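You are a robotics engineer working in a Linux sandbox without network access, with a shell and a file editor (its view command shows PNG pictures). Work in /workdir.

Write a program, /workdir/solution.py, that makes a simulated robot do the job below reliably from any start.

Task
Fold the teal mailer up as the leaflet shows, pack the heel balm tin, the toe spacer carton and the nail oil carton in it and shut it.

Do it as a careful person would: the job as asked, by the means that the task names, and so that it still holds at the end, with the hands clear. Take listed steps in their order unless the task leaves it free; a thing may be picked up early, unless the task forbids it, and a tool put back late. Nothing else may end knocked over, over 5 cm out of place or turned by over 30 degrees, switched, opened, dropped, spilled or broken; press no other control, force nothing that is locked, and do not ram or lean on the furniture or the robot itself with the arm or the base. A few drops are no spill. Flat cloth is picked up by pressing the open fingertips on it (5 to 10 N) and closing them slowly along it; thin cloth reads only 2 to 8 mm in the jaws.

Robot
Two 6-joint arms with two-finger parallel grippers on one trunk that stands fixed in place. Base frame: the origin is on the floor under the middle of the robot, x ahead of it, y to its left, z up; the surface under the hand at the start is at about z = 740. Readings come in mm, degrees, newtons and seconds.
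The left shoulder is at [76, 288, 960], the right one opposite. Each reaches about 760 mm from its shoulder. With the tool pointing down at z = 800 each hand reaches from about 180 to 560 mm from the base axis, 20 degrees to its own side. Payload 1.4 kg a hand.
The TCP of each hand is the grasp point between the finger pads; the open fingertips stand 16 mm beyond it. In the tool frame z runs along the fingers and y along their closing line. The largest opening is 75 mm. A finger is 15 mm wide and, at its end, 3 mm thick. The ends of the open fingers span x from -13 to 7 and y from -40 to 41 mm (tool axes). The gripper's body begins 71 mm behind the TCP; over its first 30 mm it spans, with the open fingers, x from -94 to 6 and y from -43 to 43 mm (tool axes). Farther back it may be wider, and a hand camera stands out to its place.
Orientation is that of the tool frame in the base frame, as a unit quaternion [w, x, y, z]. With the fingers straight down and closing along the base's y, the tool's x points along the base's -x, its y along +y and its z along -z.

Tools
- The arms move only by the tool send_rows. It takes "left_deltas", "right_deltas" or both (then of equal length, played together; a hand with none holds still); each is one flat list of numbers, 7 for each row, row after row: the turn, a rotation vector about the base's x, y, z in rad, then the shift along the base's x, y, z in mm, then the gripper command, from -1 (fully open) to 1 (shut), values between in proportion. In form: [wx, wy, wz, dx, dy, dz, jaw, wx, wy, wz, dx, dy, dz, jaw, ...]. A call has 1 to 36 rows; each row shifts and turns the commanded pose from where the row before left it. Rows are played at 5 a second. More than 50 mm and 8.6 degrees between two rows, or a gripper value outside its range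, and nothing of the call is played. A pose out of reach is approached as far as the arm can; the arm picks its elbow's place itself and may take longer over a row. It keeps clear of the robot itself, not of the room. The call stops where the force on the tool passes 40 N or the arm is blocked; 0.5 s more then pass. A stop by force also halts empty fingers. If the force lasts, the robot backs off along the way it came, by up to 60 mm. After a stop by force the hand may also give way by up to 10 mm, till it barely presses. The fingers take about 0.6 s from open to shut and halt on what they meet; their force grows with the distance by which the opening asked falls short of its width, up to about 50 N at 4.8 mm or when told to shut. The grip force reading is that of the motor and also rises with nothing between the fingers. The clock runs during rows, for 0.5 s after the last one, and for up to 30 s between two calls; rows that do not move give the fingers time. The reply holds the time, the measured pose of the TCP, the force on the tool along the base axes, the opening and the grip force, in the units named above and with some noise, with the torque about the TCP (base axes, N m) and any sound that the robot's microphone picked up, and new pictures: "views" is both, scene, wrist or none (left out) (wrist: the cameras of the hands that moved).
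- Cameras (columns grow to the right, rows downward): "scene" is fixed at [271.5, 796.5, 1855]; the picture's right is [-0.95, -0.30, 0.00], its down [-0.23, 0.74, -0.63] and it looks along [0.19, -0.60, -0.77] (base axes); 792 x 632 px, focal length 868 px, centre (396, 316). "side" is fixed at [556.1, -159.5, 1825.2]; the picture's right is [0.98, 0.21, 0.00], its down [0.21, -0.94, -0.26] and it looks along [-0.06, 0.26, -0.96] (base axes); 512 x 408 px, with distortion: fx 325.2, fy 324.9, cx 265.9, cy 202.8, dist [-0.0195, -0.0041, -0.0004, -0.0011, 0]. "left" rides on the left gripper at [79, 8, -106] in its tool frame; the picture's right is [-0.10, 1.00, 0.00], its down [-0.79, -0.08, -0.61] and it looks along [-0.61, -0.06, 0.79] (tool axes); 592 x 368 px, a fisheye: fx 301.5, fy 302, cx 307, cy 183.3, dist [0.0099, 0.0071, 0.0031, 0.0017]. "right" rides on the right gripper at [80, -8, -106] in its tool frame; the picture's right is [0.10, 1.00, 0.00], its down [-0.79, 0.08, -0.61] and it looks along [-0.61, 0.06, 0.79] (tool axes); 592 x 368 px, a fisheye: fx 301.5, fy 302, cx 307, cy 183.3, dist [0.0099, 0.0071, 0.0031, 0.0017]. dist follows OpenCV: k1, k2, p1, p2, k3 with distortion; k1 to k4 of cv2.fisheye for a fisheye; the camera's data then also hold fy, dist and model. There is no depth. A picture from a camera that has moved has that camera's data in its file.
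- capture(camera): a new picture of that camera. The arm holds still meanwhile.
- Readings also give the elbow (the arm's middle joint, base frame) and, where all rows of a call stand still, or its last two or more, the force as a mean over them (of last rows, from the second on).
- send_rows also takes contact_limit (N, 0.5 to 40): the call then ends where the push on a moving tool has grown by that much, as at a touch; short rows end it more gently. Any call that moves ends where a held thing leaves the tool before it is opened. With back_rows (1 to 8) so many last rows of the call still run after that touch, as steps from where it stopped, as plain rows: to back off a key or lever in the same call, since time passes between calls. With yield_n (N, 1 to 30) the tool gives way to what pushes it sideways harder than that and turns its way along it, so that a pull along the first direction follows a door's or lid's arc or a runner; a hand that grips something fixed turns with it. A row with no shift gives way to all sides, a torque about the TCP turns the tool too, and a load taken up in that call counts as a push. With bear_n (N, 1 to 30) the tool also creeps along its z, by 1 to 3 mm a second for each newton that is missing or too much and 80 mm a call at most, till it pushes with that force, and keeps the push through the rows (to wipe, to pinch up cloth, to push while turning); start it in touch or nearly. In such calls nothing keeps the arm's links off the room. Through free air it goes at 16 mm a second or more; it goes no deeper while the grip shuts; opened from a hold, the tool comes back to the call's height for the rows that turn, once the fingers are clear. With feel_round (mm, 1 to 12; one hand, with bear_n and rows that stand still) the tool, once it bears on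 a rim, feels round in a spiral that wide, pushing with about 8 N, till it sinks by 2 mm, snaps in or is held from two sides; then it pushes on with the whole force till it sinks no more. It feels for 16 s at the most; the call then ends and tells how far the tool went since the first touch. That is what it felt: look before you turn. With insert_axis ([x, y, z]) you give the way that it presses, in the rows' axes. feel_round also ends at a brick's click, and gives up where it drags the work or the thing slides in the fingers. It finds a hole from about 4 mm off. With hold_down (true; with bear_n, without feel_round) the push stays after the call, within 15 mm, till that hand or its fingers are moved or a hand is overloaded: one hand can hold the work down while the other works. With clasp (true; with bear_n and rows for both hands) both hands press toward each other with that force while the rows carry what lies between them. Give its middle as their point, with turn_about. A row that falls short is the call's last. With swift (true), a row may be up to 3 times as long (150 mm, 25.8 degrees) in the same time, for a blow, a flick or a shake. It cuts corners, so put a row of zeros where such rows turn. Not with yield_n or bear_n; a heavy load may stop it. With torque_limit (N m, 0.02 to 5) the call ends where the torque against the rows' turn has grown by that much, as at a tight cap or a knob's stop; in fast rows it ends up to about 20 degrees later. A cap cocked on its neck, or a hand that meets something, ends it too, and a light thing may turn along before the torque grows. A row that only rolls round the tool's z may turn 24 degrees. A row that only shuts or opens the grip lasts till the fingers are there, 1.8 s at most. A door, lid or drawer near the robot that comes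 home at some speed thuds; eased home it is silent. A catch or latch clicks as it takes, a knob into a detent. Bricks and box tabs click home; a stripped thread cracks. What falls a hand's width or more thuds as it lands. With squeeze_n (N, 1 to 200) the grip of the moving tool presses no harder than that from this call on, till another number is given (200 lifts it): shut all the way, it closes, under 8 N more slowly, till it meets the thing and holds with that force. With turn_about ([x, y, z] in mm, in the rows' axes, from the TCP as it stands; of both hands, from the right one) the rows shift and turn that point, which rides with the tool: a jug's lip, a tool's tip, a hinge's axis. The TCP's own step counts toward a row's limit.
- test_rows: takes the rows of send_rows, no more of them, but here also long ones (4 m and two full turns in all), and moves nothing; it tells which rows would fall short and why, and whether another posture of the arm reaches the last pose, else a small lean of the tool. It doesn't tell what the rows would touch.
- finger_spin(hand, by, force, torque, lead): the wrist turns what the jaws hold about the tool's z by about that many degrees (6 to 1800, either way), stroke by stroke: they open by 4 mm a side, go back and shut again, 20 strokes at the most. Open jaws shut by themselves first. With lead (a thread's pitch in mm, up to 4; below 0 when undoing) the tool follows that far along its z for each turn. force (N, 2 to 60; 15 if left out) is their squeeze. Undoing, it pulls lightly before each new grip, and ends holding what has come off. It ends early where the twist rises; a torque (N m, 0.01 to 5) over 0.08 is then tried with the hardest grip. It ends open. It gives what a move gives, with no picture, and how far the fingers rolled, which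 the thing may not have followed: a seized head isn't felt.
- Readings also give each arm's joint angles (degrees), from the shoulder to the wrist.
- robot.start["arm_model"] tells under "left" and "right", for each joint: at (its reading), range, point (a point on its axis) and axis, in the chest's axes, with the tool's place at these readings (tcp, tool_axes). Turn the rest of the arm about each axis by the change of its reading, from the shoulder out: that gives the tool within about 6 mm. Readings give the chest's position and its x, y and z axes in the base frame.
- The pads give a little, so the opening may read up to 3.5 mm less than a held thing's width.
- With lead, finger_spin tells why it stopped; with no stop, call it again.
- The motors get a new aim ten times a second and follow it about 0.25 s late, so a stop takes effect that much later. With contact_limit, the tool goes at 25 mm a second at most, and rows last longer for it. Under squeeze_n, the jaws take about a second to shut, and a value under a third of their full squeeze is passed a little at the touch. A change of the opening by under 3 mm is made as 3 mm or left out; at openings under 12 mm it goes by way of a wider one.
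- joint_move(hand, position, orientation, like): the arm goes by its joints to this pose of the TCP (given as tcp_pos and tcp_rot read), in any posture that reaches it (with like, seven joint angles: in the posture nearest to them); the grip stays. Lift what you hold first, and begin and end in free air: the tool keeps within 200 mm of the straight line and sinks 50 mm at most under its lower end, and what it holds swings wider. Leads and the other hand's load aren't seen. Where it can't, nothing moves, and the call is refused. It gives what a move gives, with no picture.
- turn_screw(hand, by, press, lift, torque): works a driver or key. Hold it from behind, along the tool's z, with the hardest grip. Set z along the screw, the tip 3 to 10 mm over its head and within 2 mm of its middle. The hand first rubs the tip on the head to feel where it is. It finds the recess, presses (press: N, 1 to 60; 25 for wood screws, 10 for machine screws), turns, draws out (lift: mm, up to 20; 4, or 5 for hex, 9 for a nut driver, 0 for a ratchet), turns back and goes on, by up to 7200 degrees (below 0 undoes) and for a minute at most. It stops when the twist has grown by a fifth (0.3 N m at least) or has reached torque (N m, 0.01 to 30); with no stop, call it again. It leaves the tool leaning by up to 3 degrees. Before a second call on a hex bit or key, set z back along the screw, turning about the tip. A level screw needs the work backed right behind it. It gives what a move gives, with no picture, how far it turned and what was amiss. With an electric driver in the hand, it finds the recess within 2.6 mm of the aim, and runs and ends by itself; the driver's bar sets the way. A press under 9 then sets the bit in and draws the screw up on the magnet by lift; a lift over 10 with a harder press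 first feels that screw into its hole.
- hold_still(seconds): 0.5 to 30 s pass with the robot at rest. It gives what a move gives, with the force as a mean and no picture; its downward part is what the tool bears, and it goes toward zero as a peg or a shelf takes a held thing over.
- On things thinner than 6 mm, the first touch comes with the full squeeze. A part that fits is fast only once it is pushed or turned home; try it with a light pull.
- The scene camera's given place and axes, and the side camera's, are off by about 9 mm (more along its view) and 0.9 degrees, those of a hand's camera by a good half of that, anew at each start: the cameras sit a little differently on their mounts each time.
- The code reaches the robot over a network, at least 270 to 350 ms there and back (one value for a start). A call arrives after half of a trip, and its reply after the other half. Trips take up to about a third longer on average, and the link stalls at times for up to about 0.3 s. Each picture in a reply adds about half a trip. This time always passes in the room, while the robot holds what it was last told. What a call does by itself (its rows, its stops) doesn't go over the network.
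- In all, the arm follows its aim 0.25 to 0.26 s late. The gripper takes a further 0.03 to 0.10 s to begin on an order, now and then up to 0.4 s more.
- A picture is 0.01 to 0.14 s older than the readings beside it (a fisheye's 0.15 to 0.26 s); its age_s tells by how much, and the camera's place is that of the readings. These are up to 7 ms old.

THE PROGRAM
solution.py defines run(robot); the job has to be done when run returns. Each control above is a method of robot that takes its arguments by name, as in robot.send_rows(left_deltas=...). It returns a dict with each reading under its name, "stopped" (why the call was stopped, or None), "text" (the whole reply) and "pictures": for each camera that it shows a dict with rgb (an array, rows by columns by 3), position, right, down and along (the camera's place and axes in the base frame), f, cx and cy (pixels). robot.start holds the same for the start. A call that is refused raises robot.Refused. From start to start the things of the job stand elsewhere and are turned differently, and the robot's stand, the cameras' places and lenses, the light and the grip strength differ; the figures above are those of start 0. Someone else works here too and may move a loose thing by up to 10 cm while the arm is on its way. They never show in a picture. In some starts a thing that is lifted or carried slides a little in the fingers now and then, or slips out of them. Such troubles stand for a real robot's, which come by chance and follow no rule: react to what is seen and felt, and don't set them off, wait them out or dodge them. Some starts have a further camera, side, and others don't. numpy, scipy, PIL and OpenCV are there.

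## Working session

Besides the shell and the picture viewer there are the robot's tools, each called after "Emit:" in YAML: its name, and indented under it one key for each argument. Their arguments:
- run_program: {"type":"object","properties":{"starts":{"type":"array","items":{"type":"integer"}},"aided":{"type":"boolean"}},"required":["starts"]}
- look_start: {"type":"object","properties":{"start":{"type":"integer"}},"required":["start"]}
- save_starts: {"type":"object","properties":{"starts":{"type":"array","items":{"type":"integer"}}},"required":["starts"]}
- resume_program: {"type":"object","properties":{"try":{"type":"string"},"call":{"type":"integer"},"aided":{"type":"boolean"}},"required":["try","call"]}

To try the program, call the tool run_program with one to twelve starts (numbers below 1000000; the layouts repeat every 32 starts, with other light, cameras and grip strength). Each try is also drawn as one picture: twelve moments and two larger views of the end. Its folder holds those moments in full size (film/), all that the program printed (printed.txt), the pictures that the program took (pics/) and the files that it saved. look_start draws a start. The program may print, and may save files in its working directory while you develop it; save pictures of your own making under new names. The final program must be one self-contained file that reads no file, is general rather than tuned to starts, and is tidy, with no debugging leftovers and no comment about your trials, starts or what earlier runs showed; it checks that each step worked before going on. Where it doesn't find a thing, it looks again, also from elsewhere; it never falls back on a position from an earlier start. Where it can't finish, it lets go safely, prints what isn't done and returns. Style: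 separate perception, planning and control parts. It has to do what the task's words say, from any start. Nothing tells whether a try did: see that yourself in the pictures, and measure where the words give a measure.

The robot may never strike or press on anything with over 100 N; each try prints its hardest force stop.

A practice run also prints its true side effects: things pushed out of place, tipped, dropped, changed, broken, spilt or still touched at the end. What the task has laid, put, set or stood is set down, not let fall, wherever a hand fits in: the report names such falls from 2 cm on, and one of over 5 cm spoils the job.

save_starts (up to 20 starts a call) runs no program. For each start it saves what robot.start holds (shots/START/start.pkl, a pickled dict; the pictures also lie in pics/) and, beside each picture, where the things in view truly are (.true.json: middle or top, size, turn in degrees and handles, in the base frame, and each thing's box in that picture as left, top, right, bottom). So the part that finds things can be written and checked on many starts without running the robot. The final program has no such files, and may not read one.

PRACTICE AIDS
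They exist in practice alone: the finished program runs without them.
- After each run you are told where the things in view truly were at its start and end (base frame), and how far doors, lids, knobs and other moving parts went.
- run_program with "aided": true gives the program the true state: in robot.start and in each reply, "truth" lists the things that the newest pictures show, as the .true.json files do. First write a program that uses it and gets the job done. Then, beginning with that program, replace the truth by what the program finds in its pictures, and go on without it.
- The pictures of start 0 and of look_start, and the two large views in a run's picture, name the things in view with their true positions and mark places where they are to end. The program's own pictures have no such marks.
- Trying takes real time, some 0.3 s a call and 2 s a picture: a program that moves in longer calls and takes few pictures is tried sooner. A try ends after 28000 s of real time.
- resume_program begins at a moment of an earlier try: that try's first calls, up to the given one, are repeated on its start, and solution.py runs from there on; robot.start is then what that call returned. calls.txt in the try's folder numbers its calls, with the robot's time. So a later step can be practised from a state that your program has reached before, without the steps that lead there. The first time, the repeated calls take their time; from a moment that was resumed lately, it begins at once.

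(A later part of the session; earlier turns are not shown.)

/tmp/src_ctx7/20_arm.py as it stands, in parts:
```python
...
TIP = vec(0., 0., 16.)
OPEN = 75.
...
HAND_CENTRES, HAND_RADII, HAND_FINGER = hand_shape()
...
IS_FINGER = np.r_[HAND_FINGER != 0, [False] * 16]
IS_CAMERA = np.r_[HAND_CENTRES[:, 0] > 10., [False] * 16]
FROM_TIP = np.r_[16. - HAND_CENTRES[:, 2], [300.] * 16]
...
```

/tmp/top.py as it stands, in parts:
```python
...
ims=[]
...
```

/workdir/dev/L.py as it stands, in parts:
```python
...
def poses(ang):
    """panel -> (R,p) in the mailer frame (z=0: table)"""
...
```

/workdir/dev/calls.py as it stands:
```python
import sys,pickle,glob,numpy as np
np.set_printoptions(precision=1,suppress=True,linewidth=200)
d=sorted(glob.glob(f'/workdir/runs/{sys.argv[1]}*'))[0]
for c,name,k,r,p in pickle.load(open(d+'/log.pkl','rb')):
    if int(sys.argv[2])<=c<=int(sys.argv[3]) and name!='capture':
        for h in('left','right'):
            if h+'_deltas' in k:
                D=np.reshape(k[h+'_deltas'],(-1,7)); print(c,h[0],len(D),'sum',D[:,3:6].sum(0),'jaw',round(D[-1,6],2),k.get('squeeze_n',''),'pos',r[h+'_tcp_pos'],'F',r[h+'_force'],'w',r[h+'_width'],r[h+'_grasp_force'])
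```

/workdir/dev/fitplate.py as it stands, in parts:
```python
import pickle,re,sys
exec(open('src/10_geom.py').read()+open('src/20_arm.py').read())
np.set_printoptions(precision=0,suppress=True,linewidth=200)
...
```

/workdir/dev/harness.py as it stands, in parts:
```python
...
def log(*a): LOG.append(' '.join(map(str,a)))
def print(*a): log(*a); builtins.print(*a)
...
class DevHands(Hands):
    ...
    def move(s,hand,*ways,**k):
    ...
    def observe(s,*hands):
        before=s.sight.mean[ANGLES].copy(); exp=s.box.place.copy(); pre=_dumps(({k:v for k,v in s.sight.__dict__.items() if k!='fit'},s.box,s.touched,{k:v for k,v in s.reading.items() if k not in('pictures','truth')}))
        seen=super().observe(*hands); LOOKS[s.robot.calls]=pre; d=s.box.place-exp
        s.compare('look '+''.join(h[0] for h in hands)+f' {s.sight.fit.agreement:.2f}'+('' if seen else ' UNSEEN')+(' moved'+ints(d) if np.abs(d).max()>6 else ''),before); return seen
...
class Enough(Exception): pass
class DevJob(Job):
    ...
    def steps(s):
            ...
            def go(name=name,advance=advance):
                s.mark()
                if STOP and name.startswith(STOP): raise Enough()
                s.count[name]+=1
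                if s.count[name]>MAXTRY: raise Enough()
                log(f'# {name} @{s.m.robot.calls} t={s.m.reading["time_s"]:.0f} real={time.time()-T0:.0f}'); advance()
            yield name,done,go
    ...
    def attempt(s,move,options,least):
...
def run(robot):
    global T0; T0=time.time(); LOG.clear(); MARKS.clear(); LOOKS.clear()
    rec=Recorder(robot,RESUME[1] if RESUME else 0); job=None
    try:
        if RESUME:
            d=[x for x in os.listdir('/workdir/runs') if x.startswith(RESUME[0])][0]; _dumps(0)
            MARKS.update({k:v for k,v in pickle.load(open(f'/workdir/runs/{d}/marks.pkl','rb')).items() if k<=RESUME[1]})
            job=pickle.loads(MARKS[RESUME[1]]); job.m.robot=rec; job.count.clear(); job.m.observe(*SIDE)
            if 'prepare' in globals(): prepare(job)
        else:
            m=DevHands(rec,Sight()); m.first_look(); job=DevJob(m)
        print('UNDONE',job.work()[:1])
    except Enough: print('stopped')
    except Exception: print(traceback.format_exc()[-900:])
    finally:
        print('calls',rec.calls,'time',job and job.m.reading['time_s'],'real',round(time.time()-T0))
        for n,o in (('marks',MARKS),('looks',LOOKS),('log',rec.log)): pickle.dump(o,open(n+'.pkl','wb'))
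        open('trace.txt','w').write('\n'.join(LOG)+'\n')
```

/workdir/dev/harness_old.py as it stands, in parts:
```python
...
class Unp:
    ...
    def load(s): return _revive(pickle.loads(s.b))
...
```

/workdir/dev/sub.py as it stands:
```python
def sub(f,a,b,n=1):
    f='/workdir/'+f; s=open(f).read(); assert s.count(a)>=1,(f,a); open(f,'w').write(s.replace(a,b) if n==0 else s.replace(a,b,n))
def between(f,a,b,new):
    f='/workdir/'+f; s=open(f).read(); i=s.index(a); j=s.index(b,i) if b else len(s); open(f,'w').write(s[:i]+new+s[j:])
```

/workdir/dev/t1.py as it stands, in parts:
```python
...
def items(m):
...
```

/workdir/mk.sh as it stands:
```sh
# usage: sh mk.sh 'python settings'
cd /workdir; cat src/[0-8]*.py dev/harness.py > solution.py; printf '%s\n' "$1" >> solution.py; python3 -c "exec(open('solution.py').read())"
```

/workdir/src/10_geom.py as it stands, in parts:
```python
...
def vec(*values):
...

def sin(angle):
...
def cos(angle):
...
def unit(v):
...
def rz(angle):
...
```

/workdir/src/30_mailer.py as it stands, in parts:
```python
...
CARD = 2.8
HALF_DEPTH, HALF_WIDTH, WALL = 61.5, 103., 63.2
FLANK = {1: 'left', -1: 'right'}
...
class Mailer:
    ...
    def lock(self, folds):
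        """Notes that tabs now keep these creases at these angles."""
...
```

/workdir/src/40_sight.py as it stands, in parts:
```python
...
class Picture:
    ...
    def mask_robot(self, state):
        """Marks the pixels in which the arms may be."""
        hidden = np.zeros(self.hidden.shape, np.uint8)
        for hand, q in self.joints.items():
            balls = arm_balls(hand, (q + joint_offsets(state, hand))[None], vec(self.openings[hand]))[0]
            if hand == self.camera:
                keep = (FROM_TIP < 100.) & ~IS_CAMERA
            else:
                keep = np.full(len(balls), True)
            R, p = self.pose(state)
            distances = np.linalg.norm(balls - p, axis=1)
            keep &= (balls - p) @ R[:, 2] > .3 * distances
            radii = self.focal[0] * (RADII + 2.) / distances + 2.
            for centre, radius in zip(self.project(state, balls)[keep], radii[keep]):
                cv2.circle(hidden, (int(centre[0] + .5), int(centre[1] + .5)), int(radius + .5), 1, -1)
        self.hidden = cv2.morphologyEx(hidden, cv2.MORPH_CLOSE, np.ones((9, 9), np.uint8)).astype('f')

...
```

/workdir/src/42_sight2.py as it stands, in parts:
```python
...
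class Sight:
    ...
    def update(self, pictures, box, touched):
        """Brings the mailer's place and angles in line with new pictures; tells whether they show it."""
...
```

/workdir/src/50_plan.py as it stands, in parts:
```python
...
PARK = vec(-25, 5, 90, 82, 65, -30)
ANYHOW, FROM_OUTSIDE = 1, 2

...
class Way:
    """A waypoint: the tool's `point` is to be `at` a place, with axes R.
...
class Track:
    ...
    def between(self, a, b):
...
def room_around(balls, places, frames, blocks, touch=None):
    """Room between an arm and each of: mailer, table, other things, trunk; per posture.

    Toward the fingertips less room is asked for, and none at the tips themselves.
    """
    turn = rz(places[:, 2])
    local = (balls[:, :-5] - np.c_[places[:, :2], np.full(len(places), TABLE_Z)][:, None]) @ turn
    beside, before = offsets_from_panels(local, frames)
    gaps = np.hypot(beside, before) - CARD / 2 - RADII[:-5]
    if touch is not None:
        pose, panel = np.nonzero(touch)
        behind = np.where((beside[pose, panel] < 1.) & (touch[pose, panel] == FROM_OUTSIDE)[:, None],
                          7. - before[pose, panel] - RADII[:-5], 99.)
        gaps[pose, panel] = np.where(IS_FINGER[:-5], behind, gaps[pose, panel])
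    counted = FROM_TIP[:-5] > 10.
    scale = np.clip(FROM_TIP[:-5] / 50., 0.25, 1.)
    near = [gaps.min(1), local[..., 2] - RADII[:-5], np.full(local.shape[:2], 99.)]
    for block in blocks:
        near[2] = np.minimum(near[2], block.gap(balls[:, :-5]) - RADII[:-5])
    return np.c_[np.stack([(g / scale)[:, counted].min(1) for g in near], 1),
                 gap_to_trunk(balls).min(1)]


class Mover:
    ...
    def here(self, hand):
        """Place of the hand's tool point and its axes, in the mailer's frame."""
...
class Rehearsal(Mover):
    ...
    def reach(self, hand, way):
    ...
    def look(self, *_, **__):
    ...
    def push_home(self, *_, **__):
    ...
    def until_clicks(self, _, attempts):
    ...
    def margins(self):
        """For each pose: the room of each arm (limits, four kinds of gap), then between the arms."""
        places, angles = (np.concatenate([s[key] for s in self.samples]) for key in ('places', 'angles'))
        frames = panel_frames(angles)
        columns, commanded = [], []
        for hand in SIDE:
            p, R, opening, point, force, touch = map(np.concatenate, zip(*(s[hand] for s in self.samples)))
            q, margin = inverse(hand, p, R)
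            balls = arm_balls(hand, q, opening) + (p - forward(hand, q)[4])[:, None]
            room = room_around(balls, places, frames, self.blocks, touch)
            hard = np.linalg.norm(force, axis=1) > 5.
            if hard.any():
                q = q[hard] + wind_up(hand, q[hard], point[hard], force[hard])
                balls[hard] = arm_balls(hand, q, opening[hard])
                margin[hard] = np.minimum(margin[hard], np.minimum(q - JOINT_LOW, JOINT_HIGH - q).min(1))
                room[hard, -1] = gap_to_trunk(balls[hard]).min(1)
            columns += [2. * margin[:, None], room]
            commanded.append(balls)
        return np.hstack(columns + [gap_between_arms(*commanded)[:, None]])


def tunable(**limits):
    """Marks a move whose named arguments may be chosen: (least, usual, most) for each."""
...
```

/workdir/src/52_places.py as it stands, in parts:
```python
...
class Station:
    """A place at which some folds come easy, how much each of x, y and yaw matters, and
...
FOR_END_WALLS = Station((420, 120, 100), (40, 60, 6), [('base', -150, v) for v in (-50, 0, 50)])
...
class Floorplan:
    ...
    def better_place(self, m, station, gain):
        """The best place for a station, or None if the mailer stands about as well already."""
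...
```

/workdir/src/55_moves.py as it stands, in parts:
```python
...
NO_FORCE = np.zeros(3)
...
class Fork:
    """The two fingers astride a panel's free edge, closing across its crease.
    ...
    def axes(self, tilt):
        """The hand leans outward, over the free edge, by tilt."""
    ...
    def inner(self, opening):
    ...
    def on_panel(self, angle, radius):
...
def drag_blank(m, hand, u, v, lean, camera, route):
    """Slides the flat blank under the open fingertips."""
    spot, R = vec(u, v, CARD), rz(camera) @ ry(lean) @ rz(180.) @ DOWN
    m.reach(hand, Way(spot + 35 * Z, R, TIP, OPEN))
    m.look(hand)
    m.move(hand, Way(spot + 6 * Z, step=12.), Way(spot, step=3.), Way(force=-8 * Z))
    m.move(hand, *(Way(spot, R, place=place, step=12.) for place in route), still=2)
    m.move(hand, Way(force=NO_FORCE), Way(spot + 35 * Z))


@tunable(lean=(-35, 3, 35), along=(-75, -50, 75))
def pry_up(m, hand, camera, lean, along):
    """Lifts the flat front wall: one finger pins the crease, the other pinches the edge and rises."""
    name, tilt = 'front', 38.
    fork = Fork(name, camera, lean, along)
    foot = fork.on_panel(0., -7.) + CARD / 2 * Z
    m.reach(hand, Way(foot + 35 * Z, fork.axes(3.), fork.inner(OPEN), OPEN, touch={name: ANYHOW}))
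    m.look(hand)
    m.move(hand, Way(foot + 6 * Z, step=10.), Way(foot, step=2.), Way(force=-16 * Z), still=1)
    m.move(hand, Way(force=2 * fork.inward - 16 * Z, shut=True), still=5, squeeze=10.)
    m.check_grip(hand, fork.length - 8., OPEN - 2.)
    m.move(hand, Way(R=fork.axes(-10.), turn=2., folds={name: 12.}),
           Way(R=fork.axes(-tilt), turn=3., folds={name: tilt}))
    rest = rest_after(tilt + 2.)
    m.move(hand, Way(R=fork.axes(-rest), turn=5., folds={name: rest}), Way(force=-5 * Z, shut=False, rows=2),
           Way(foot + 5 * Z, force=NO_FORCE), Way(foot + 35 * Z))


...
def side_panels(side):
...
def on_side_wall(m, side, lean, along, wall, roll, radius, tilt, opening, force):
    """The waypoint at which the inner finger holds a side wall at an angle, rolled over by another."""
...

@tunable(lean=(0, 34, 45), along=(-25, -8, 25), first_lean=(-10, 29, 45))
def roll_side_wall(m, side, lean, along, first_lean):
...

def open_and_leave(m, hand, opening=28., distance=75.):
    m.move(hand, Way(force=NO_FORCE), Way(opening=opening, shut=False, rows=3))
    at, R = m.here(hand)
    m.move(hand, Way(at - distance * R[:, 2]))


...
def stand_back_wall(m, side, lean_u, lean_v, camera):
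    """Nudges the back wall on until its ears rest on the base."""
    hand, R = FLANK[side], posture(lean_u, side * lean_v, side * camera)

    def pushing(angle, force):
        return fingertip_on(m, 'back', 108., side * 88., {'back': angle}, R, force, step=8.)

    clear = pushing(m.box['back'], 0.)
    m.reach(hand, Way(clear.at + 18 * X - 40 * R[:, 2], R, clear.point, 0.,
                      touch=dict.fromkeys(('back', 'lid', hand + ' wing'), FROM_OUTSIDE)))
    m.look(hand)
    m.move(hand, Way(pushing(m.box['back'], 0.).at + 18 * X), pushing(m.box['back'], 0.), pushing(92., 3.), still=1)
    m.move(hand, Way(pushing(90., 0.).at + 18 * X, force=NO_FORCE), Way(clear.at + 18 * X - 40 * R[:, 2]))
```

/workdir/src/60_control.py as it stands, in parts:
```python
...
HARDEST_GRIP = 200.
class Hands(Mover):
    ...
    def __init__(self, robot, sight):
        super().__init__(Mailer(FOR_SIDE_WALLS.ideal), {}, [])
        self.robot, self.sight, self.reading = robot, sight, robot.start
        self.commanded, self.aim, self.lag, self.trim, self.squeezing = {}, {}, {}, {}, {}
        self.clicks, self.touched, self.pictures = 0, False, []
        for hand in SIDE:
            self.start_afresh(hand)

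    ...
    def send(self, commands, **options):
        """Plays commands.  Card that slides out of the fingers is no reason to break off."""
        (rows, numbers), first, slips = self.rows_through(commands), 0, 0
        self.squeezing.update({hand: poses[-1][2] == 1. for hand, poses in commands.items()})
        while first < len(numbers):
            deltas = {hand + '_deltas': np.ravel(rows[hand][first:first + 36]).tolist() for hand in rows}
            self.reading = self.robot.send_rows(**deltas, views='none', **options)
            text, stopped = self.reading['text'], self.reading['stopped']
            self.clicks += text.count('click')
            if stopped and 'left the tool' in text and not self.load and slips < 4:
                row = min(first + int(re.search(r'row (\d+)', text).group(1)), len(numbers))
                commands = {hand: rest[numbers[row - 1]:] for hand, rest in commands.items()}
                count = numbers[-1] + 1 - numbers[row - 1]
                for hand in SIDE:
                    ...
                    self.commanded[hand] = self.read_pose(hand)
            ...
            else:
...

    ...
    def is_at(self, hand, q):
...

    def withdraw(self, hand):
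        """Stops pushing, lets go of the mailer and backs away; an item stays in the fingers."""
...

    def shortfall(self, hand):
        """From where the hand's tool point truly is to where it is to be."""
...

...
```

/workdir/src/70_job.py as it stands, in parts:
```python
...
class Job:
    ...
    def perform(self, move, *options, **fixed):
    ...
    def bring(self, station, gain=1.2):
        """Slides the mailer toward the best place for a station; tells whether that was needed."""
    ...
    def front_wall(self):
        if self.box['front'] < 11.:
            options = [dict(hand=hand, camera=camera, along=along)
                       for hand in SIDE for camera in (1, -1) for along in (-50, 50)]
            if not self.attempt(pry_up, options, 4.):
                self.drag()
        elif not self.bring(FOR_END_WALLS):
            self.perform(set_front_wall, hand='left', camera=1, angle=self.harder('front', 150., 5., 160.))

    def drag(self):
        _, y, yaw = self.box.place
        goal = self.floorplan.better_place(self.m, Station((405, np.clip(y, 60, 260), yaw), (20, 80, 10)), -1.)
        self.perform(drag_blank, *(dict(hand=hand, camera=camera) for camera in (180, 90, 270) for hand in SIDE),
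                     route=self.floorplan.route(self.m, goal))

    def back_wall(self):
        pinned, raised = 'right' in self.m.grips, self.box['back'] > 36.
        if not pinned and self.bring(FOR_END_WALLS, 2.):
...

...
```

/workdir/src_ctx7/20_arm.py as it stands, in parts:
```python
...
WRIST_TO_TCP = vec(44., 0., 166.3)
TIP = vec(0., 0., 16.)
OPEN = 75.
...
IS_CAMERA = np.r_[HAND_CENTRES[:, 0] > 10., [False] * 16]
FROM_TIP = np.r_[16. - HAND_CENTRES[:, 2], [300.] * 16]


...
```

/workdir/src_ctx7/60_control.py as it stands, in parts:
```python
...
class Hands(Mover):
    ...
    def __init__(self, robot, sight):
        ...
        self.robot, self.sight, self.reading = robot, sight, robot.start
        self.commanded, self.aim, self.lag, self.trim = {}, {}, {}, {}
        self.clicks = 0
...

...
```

```bash
cd /workdir && cp -r src src_ctx8 && python3 dev/calls.py 040 12 16 && python3 dev/calls.py 040 33 37 && for r in 024 025 026 028 029 030; do echo == $r; grep -o 'ba=[0-9-]*' runs/${r}_start0/printed.txt | tr '\n' ' '; grep '^==' runs/${r}_start0/printed.txt | cut -c1-60; done; cat dev/maps.py dev/top.py
```

```text
12 l 13 sum [-31.2  24.7 -77.1] jaw -1.0  pos [281.8, -51.9, 760.6] F [3.1, 1.2, 19.5] w 74.6 0.0
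13 l 6 sum [9.3 1.8 0.8] jaw 1.0 10.0 pos [281.9, -51.4, 760.4] F [-0.1, -0.8, 19.3] w 66.2 6.2
14 l 17 sum [47.7 -3.9 14.9] jaw 1.0  pos [307.5, -43.8, 772.1] F [3.9, -4.7, 10.6] w 35.9 0.0
15 l 12 sum [-19.1 -24.7  88.5] jaw -1.0  pos [291.0, -51.1, 809.1] F [-2.9, 3.9, -1.5] w 75.0 0.0
16 l 17 sum [ 18.9 420.2 214.5] jaw -1.0  pos [315.0, 367.1, 1029.4] F [1.3, 0.1, 0.7] w 75.0 0.1
33 l 13 sum [-31.1  22.3 -74.6] jaw -1.0  pos [284.0, -34.4, 760.5] F [2.8, 0.5, 19.2] w 74.6 0.1
34 l 6 sum [9.2 1.4 0.9] jaw 1.0 10.0 pos [282.6, -34.3, 760.2] F [-1.8, 0.5, 19.1] w 61.8 6.1
35 l 17 sum [48.5 -4.9 14.2] jaw 1.0  pos [301.1, -30.5, 779.9] F [-4.9, 0.3, 13.0] w 59.2 6.9
36 l 12 sum [-19.5 -22.1  86.1] jaw -1.0  pos [293.3, -34.9, 808.8] F [1.0, -1.4, -2.6] w 75.0 0.1
37 l 17 sum [ 18.5 403.2 214.4] jaw -1.0  pos [317.0, 369.1, 1028.6] F [2.7, 0.9, 0.9] w 75.0 0.1
== 024
== 025
ba=43 ba=43 ba=43 ba=43 ba=134 ba=133 ba=138 ba=85 ba=76 ba=76 ba=76 ba=65 == set_back_wall from call 72 room 8 (0.0s) {'lean': 10, 'al
== hold from call 96 room 26 (0.0s) {'lean': -5, 'along': 61
== 026
ba=65 ba=65 ba=65 ba=65 == fold_ear from call 104 room 11 (0.2s) {'first_u': 3, 'fir
== fold_ear from call 111 room 17 (0.0s) {'first_u': -50, 'f
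== 028
ba=91 ba=80 ba=80 ba=80 ba=80 ba=80 ba=80 ba=92 ba=91 ba=91 == carry from call 112 room 26 (0.0s) {'lean': 10, 'along': 
== hold from call 120 room 26 (0.0s) {'lean': 30, 'along': 6
== fold_ear from call 128 room 17 (0.0s) {'first_u': -9, 'fi
== fold_ear from call 135 room 11 (0.2s) {'first_u': 1, 'fir
== 029
ba=80 ba=80 ba=80 ba=80 ba=80 ba=84 ba=90 ba=88 ba=89 ba=91 ba=87 ba=91 ba=83 ba=89 ba=80 ba=85 ba=76 ba=78 ba=72 ba=78 ba=70 ba=78 ba=75 ba=78 ba=79 ba=78 ba=80 ba=78 ba=80 ba=78 ba=80 == fold_ear from call 135 room 11 (0.0s) {'first_u': 1, 'fir
== 030
ba=78 ba=80 ba=80 ba=80 ba=80 ba=80 ba=80 ba=80 ba=80 ba=81 ba=81 ba=82 ba=82 ba=82 ba=83 ba=83 ba=81 == roll_side_wall from call 183 room 14 (0.0s) {'lean': 28, 
import os; os.environ['OPENBLAS_NUM_THREADS']='1'; os.environ['OMP_NUM_THREADS']='1'
exec(open('/workdir/dev/off.py').read())
class Chain:
    def __init__(s,w,trials=100): s.w=Rehearsal(w); s.rooms=[]; s.trials=trials; s.why=[]; s.cs=[]
    def do(s,move,options):
        c,l=tune(s.w,move,options if isinstance(options,list) else [options],10.,s.trials); s.rooms.append(l); s.why.append(why(s.w,move,c,2)); s.cs.append(c); s.w=Rehearsal(s.w); return move(s.w,**c)
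def chainB(place):
    c=Chain(world(place,{'front':44}))
    c.do(set_front_wall,dict(hand='left',camera=1,angle=150)); c.w.park('left')
    c.do(pin_for_lid,{}); c.do(lift_lid,{}); c.do(raise_back_wall,{}); lift_off(c.w,'right',90.); c.do(set_back_wall,dict(angle=160))
    return c
def chainC(place):
    c=Chain(world(place,{'front':82,'back':82,'lid':5}))
    c.do(hold,dict(hand='right',camera=-1,lean=30,along=-63,tilt=11,route=[]))
    c.do(fold_front_ear,dict(side=1,angle=158)); c.do(fold_back_ear,dict(side=1,angle=160)); c.w.park('left'); release(c.w,'right'); c.w.park('right')
    c.do(hold,dict(hand='left',camera=1,lean=30,along=63,tilt=11,route=[]))
    c.do(fold_front_ear,dict(side=-1,angle=158)); c.do(fold_back_ear,dict(side=-1,angle=160)); c.do(stand_back_wall,dict(side=-1)); set_hold(c.w,'left',92.)
    c.do(roll_side_wall,dict(side=-1)); release(c.w,'left'); c.w.box['front']=90; c.do(roll_side_wall,dict(side=1))
    return c
G={'front':90,'back':90,'lid':5}; G.update({f+k:90 for f in('left','right') for k in(' front ear',' back ear',' outer',' top',' inner')})
def sw(*v): return dict(zip(('first_u','first_v','first_camera','last_u','last_v','last_camera'),v))
def chainD(place):
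    c=Chain(world(place,G))
    c.do(fold_wing,dict(side=1,camera=-1,lean=54,**sw(3,33,220,-53,-15,249))); c.do(fold_wing,dict(side=-1,camera=1,lean=48,**sw(-1,46,144,-53,27,257)))
    c.do(fold_tuck,[dict(side=-1,camera=-1,angle=115)]); c.w.park('right'); c.do(shut_lid,[dict(side=-1,camera=-1)])
    return c
if __name__=='__main__' and len(sys.argv)>1:
    f=globals()['chain'+sys.argv[1]]
    for place in itertools.product(*(eval(a) for a in sys.argv[2:5])):
        t=time.time(); c=f(place); i=np.argmin(c.rooms); print(place,np.round(c.rooms).astype(int),i,c.why[i],f'{time.time()-t:.0f}s',flush=True)
exec(open('/workdir/dev/off.py').read())
def topview(n,boxes=None,k=.2,label=''):
    im=np.full((int(760*k)+2,int(1300*k),3),255,np.uint8)
    pr=lambda P:np.round(np.c_[(680-np.array(P)[:,1])*k,(860-np.array(P)[:,0])*k]*8).astype(np.int32)
    cv2.fillPoly(im,[pr([(EDGE[n],-900),(EDGE[n],900),(0,900),(0,-900)])],(200,200,200),8,3)
    b=board(n); T,o=frame_of(b.place); cv2.fillPoly(im,[pr([o+T@vec(sx*120,sy*65,0) for sx,sy in((1,1),(1,-1),(-1,-1),(-1,1))])],(110,180,230),cv2.LINE_AA,3)
    for nm,col in (('heel balm tin',(0,170,0)),('toe spacer carton',(0,90,255)),('nail oil carton',(160,0,120))): cv2.circle(im,tuple(pr([layout(n)[nm]['centre']])[0]),30,col,-1,8,3)
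    for box,col in zip(boxes or [Mailer(start_place(n))],((140,140,0),(0,0,220),(220,0,0),(0,150,0))):
        for P in box.outlines(): cv2.polylines(im,[pr(P)],True,col,1,cv2.LINE_AA,3)
    for h in SIDE: cv2.circle(im,tuple(pr([shoulder(h)+50*X])[0]),30,(0,0,0),-1,8,3)
    cv2.putText(im,f'{n} {label}',(2,12),0,.45,(0,0,0),1); im[:,-1]=0; im[-1]=0; return im
def sheet(ims,cols,out='/workdir/v/a.png'):
    ims=list(ims)+[np.zeros_like(ims[0])]*(-len(ims)%cols); cv2.imwrite(out,np.vstack([np.hstack(ims[i:i+cols]) for i in range(0,len(ims),cols)]))
if __name__=='__main__' and sys.argv[0].endswith('top.py'):
    sheet([topview(n) for n in range(32)],6)
    for n in range(32):
        P=np.vstack(Mailer(start_place(n)).outlines()); b=board(n); T,o=frame_of(b.place); B=np.array([o+T@vec(sx*120,sy*65,0) for sx in(1,-1) for sy in(1,-1)])
        print(f'{n}:{EDGE[n]}/{P[:,0].min()-EDGE[n]:.0f}/{B[:,0].min()-EDGE[n]:.0f}/{P[:,0].max()-EDGE[n]:.0f}',end='  ')
```

```bash
cd /workdir && cat > /tmp/e1.py <<'E'
exec(open('/workdir/dev/sub.py').read())
f='src/55_moves.py'
between(f,'''    m.move(hand, Way(spot + 6 * Z, step=12.), Way(spot, step=3.), Way(force=-8 * Z))''','''@tunable(lean=(-35, 3, 35)''','''    m.move(hand, Way(spot + 6 * Z, step=12.), Way(spot, step=3.), Way(force=-13 * Z))
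    ways, last = [], m.box.place
    for place in route:
        forth = unit((place - last) * (X + Y)) @ rz(place[2])
        ways.append(Way(spot, R, force=4.5 * forth - 13 * Z, place=place, step=12.))
        last = place
    m.move(hand, *ways, still=2)
    m.move(hand, Way(force=NO_FORCE), Way(spot + 35 * Z))


''')
sub(f,"def pry_up(m, hand, camera, lean, along):","def pry_up(m, hand, camera, lean, along, inset):")
sub(f,"fork.on_panel(0., -7.)","fork.on_panel(0., -inset)")
sub(f,'''    m.move(hand, Way(R=fork.axes(-10.), turn=2., folds={name: 12.}),
''','''    m.move(hand, Way(R=fork.axes(-3.), turn=.6), Way(R=fork.axes(-10.), turn=1.5, folds={name: 12.}),
''')
between(f,'''@tunable(lean=(0, 34, 45), along=(-25, -8, 25), first_lean''','''def open_and_leave''','''@tunable(lean=(48, 49, 51), along=(12, 20, 28), first_lean=(-10, 29, 50))
def roll_side_wall(m, side, lean, along, first_lean):
    """Rolls a raised side wall over the ears, pinches it lightly and presses its tabs home with the palm."""
    hand = FLANK[side]
    outer, top, inner, *_ = side_panels(side)
    fork, rolled = Fork(outer, -side, lean, 0.), m.box[top] + m.box[inner]

    def pushing(wall, roll, *more):
        share = np.clip((wall + roll - 50.) / 110., 0., 1.)
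        return on_side_wall(m, side, first_lean + share * (lean - first_lean), along - 25. * (1. - share),
                            wall, max(roll, rolled), *more)

    def outside():
        return pushing(m.box[outer], 0., 42., 52., 0., 0.)

    first = outside()
    m.reach(hand, Way(first.at + vec(0., side * 40., rolled / 3), first.R, first.point, 0.,
                      touch=dict.fromkeys(side_panels(side), WITH_PALM)))
    m.look(hand)
    m.move(hand, outside(), pushing(max(65., m.box[outer]), 8., 38., 48., 0., 1.), pushing(88., 10., 42., 35., 0., 2.))
    m.move(hand, pushing(92., 45., 47., 25., 60., 4.), pushing(92., 70., 47., 18., 70., 4.),
           pushing(91., 95., 47., 12., 64., 4.))

    def pinching(roll, tilt):
        way = pushing(90., roll, 47., tilt, 0., 0.)
        way.opening = (HALF_WIDTH + CARD / 2 - side * way.at[1]) / cos(tilt) + 2.
        way.point, way.force = fork.inner(way.opening), 4. * cos(roll - 90.) * -Z - Z
        return way

    m.move(hand, pinching(115., 10.), pinching(135., 6.), pinching(155., 3.))
    seat = vec(along - (TIP - PALM)[2] * sin(lean), side * 99.8, WALL + CARD)
    m.move(hand, Way(seat - side * 6 * Y, fork.axes(0.), PALM, 23., force=-2 * Z, step=4.), still=1)
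    m.move(hand, Way(seat, opening=9., shut=True, folds={top: 90., inner: 90.}, rows=4), still=5, squeeze=7.5)
    for squeeze, push in m.until_clicks(2, ((7.5, 16.), (12., 24.), (12., 31.), (0., 20.), (0., 30.))):
        if not squeeze:
            m.move(hand, Way(force=-5 * Z), Way(opening=14., shut=False, rows=4))
        m.move(hand, Way(force=-push * Z), still=2, squeeze=squeeze)
    m.move(hand, Way(force=-6 * Z))
    m.move(hand, Way(opening=9., shut=True), still=2, squeeze=HARDEST_GRIP)
    m.box.lock({'front': 90., **dict(zip(side_panels(side), (90., 82., 98., 90., 90.)))})
    m.grips[hand] = open_and_leave,


''')
sub(f,'''pushing(92., 3.), still=1)
''','''pushing(93., 3.5), still=1)
    m.push_home(hand, -X, 6.)
''')
sub('src/20_arm.py',"TIP = vec(0., 0., 16.)","TIP, PALM = vec(0., 0., 16.), vec(6., 0., -71.)")
sub('src/20_arm.py',"FROM_TIP = np.r_[16. - HAND_CENTRES[:, 2], [300.] * 16]","FROM_TIP = np.r_[16. - HAND_CENTRES[:, 2], [300.] * 16]\nIS_HAND = (FROM_TIP < 100.) & ~IS_CAMERA")
sub('src/40_sight.py','''            if hand == self.camera:
                keep = (FROM_TIP < 100.) & ~IS_CAMERA
            else:
                keep = np.full(len(balls), True)
''','''            keep = IS_HAND | (hand != self.camera)
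''')
f='src/50_plan.py'
sub(f,"ANYHOW, FROM_OUTSIDE = 1, 2","ANYHOW, FROM_OUTSIDE, WITH_PALM = 1, 2, 3")
sub(f,'''        gaps[pose, panel] = np.where(IS_FINGER[:-5], behind, gaps[pose, panel])
''','''        may_touch = np.where((touch[pose, panel] == WITH_PALM)[:, None], IS_HAND[:-5], IS_FINGER[:-5])
        gaps[pose, panel] = np.where(may_touch, behind, gaps[pose, panel])
''')
f='src/60_control.py'
between(f,'''    def withdraw(self, hand):''','''    def shortfall''','''    def relax(self):
        for hand in sorted(SIDE, key=lambda h: h in self.grips):
            if self.stance[hand].force.any():
                self.move(hand, Way(force=NO_FORCE), still=1)

    def withdraw(self, hand):
        """Lets go of the mailer and backs away; an item stays in the fingers."""
        if self.is_at(hand, PARK):
            return
        width = self.reading[hand + '_width']
        self.grips.pop(hand, None)
        if hand == 'right' and self.load and abs(width - self.load.width) > 7.:
            self.load = None
        if hand == 'right' and self.load:
            self.stance[hand].shut = True
        elif .3 < width < 24. or self.stance[hand].shut:
            self.move(hand, Way(opening=min(width + 24., OPEN), shut=False, rows=4))
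        at, R = self.here(hand)
        self.move(hand, Way(at + 20 * Z - 50 * R[:, 2], step=15.))

''')
sub(f,"self.commanded, self.aim, self.lag, self.trim, self.squeezing = {}, {}, {}, {}, {}","self.commanded, self.aim, self.lag, self.trim = {}, {}, {}, {}")
sub(f,"        self.squeezing.update({hand: poses[-1][2] == 1. for hand, poses in commands.items()})\n","")
f='src/70_job.py'
sub(f,'''                for hand in SIDE:
                    self.m.withdraw(hand)
''','''                self.m.relax()
                for hand in sorted(SIDE, key=lambda h: h in self.m.grips):
                    self.m.withdraw(hand)
''')
between(f,"            options = [dict(hand=hand, camera=camera, along=along)\n","        elif not self.bring(FOR_END_WALLS)",'''            inset = (8.5, 6., 11.)[self.count['pry'] % 3]
            options = [dict(hand=hand, camera=camera, along=along, inset=inset)
                       for hand in SIDE for camera in (1, -1) for along in (-50, 50)]
            if self.attempt(pry_up, options, -3. * self.count['drag']):
                self.count['pry'] += 1
            else:
                self.drag()
''')
between(f,"        _, y, yaw = self.box.place\n","    def back_wall",'''        _, y, yaw = self.box.place
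        self.count['drag'] += 1
        goal = self.floorplan.better_place(self.m, Station((405, np.clip(y, 60, 260), yaw), (20, 80, .1)), -1.)
        self.perform(drag_blank, *(dict(hand=hand, camera=camera) for camera in (180, 90, 270) for hand in SIDE),
                     route=self.floorplan.route(self.m, goal))

''')
sub('dev/harness.py',"                log(f'# {name}","                if not s.m.__dict__.get('seen',True): raise Enough()\n                log(f'# {name}")
sub('dev/harness.py',"seen=super().observe(*hands);","seen=s.seen=super().observe(*hands);")
sub('dev/harness.py',"print('calls',rec.calls,","print('wall',time.strftime('%H:%M:%S',time.gmtime(T0)),time.strftime('%H:%M:%S',time.gmtime()),'calls',rec.calls,")
E
python3 /tmp/e1.py && V=1 python3 dev/dry.py 0 | cut -c1-170; python3 dev/dry.py 2 8 12 14 15 | cut -c1-200
```

```text
  0 pry_up Ltrunk=7@3/14 at [357  34  14] dict(lean=6, along=-65, hand='left', camera=1, inset=8) 3.5s
  0 carry Ltrunk=10@0/25 at [357  34  14] dict(lean=14, along=-45, tilt=5, hand='left', camera=1) 1.5s
  0 set_front_wall Lik=11@0/25 at [420 120 100] dict(lean=13, along=44, tilt=20, hand='left', camera=1, angle=150) 0.2s
  0 pin_for_lid Rbox=3@5/6 at [420 120 100] dict(u=-15, v=34, lean_u=-18, lean_v=7, camera=85) 0.6s
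  0 lift_lid Rbox=3@0/21 at [420 120 100] dict(lean=-4, azimuth=185, push=8) 1.5s
  0 raise_back_wall Rbox=-4@16/27 at [420 120 100] dict(lean=13, along=48) 1.8s
  0 set_back_wall Lbox=12@9/30 at [420 120 100] dict(lean=10, along=51, stop_lean_u=-48, stop_lean_v=12, stop_camera=76, angle=160) 0.0s
  0 carry Rik=12@0/25 at [420 120 100] dict(lean=10, along=0, tilt=13, hand='left', camera=1) 0.0s
  0 hold Lik=12@0/13 at [380  70   0] dict(lean=30, along=-63, tilt=11, hand='right', camera=-1) 0.0s
  0 fold_front_ear Lbox=15@11/18 at [380  70   0] dict(first_u=-9, first_v=50, first_camera=95, last_u=-1, last_v=44, last_camera=128, side=1, angle=159) 0.0s
  0 fold_back_ear Lik=12@11/18 at [380  70   0] dict(first_u=5, first_v=42, first_camera=181, last_u=-25, last_v=22, last_camera=276, side=1, angle=159) 0.0s
  0 hold Rik=12@0/13 at [380  70   0] dict(lean=30, along=63, tilt=11, hand='left', camera=1) 0.0s
  0 fold_front_ear Lbox=13@0/18 at [380  70   0] dict(first_u=-9, first_v=50, first_camera=95, last_u=-1, last_v=44, last_camera=128, side=-1, angle=159) 0.0s
  0 fold_back_ear Rbox=10@11/18 at [380  70   0] dict(first_u=7, first_v=59, first_camera=181, last_u=-25, last_v=30, last_camera=250, side=-1, angle=159) 0.2s
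  0 stand_back_wall Rbox=7@3/8 at [380  70   0] dict(lean_u=14, lean_v=63, camera=178, side=-1) 1.2s
  0 raise_side_wall Lbox=2@0/21 at [380  70   0] dict(lean=30, along=-9, side=-1) 2.5s
  0 roll_side_wall Lbox=2@0/21 at [380  70   0] dict(lean=49, along=20, first_lean=30, side=-1) 2.9s
  0 raise_side_wall Rbox=8@1/21 at [380  70   0] dict(lean=31, along=-9, side=1) 2.5s
  0 roll_side_wall Lbox=9@16/21 at [380  70   0] dict(lean=49, along=20, first_lean=31, side=1) 2.9s
  0 carry Lik=12@0/25 at [380  70   0] dict(lean=10, along=0, tilt=13, hand='right', camera=-1) 0.1s
  0 pack Rbox=10@11/22 at [400  85   3] dict(lean=38, tilt=0, skew=1, u=-4, shift=0, swing=0, more_lean=-1, more_tilt=0, flip=0, facing=180, v=4) 0.0s
  0 pack Rbox=5@17/22 at [400  85   3] dict(lean=39, tilt=-2, skew=1, u=-6, shift=-1, swing=1, more_lean=-3, more_tilt=-4, flip=0, facing=180, v=55) 3.6s
  0 pack Rbox=-6@17/22 at [400  85   3] dict(lean=44, tilt=-3, skew=-2, u=-4, shift=1, swing=-6, more_lean=-4, more_tilt=-1, flip=60, facing=180, v=-48) 3.2s
  0 fold_wing Lik=12@0/30 at [400  85   3] dict(lean=50, along=52, first_u=3, first_v=33, first_camera=220, last_u=-53, last_v=-15, last_camera=249, side=1, camera=-1, an
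  0 fold_wing Rik=12@0/33 at [400  85   3] dict(lean=50, along=52, first_u=-1, first_v=46, first_camera=144, last_u=-53, last_v=27, last_camera=257, side=-1, camera=1, an
  0 fold_tuck Rik=4@15/25 at [400  85   3] dict(lean=48, along=-20, lid=-22, side=-1, camera=-1, angle=115) 1.9s
  0 shut_lid Lik=12@0/27 at [400  85   3] dict(lean=22, along=22, first_tilt=40, stop_u=13, stop_v=48, stop_camera=159, side=-1, camera=-1) 0.0s
0 ok [] 39s robot 601s calls 201 pics 143 [420 120 100] [380  70   0] [400  85   3]
  2 pry_up Ltrunk=-20@3/14 REFUSED at [306 136  15]
  2 slide Lbox=-2@3/9 REFUSED at [370 170  -3]
2 ok [] 33s robot 659s calls 222 pics 155 [385 156  15] [420 120 100] [370 170  -3] [380  70   0] [400  85   3]
  8 pry_up Ltrunk=-7@3/14 REFUSED at [355 279   1]
  8 slide Lbox=-2@6/9 REFUSED at [360 230  -3]
8 ok [] 32s robot 635s calls 214 pics 150 [385 260   1] [420 160 100] [360 230  -3] [380 110   0]
12 ok [] 38s robot 600s calls 201 pics 143 [420 120 100] [380  70   0] [400  85   3]
  14 pry_up Ltrunk=-3@3/14 REFUSED at [333 173 -14]
14 ok [] 32s robot 613s calls 206 pics 148 [385 173 -14] [420 120 100] [390 150   0] [400  85   3]
15 ok [] 27s robot 605s calls 201 pics 143 [420 120 100] [370  90   0] [400  85   3]
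```

```bash
cd /workdir && sh mk.sh "STOP='fold up the back'"
```

```text
(no output)
```

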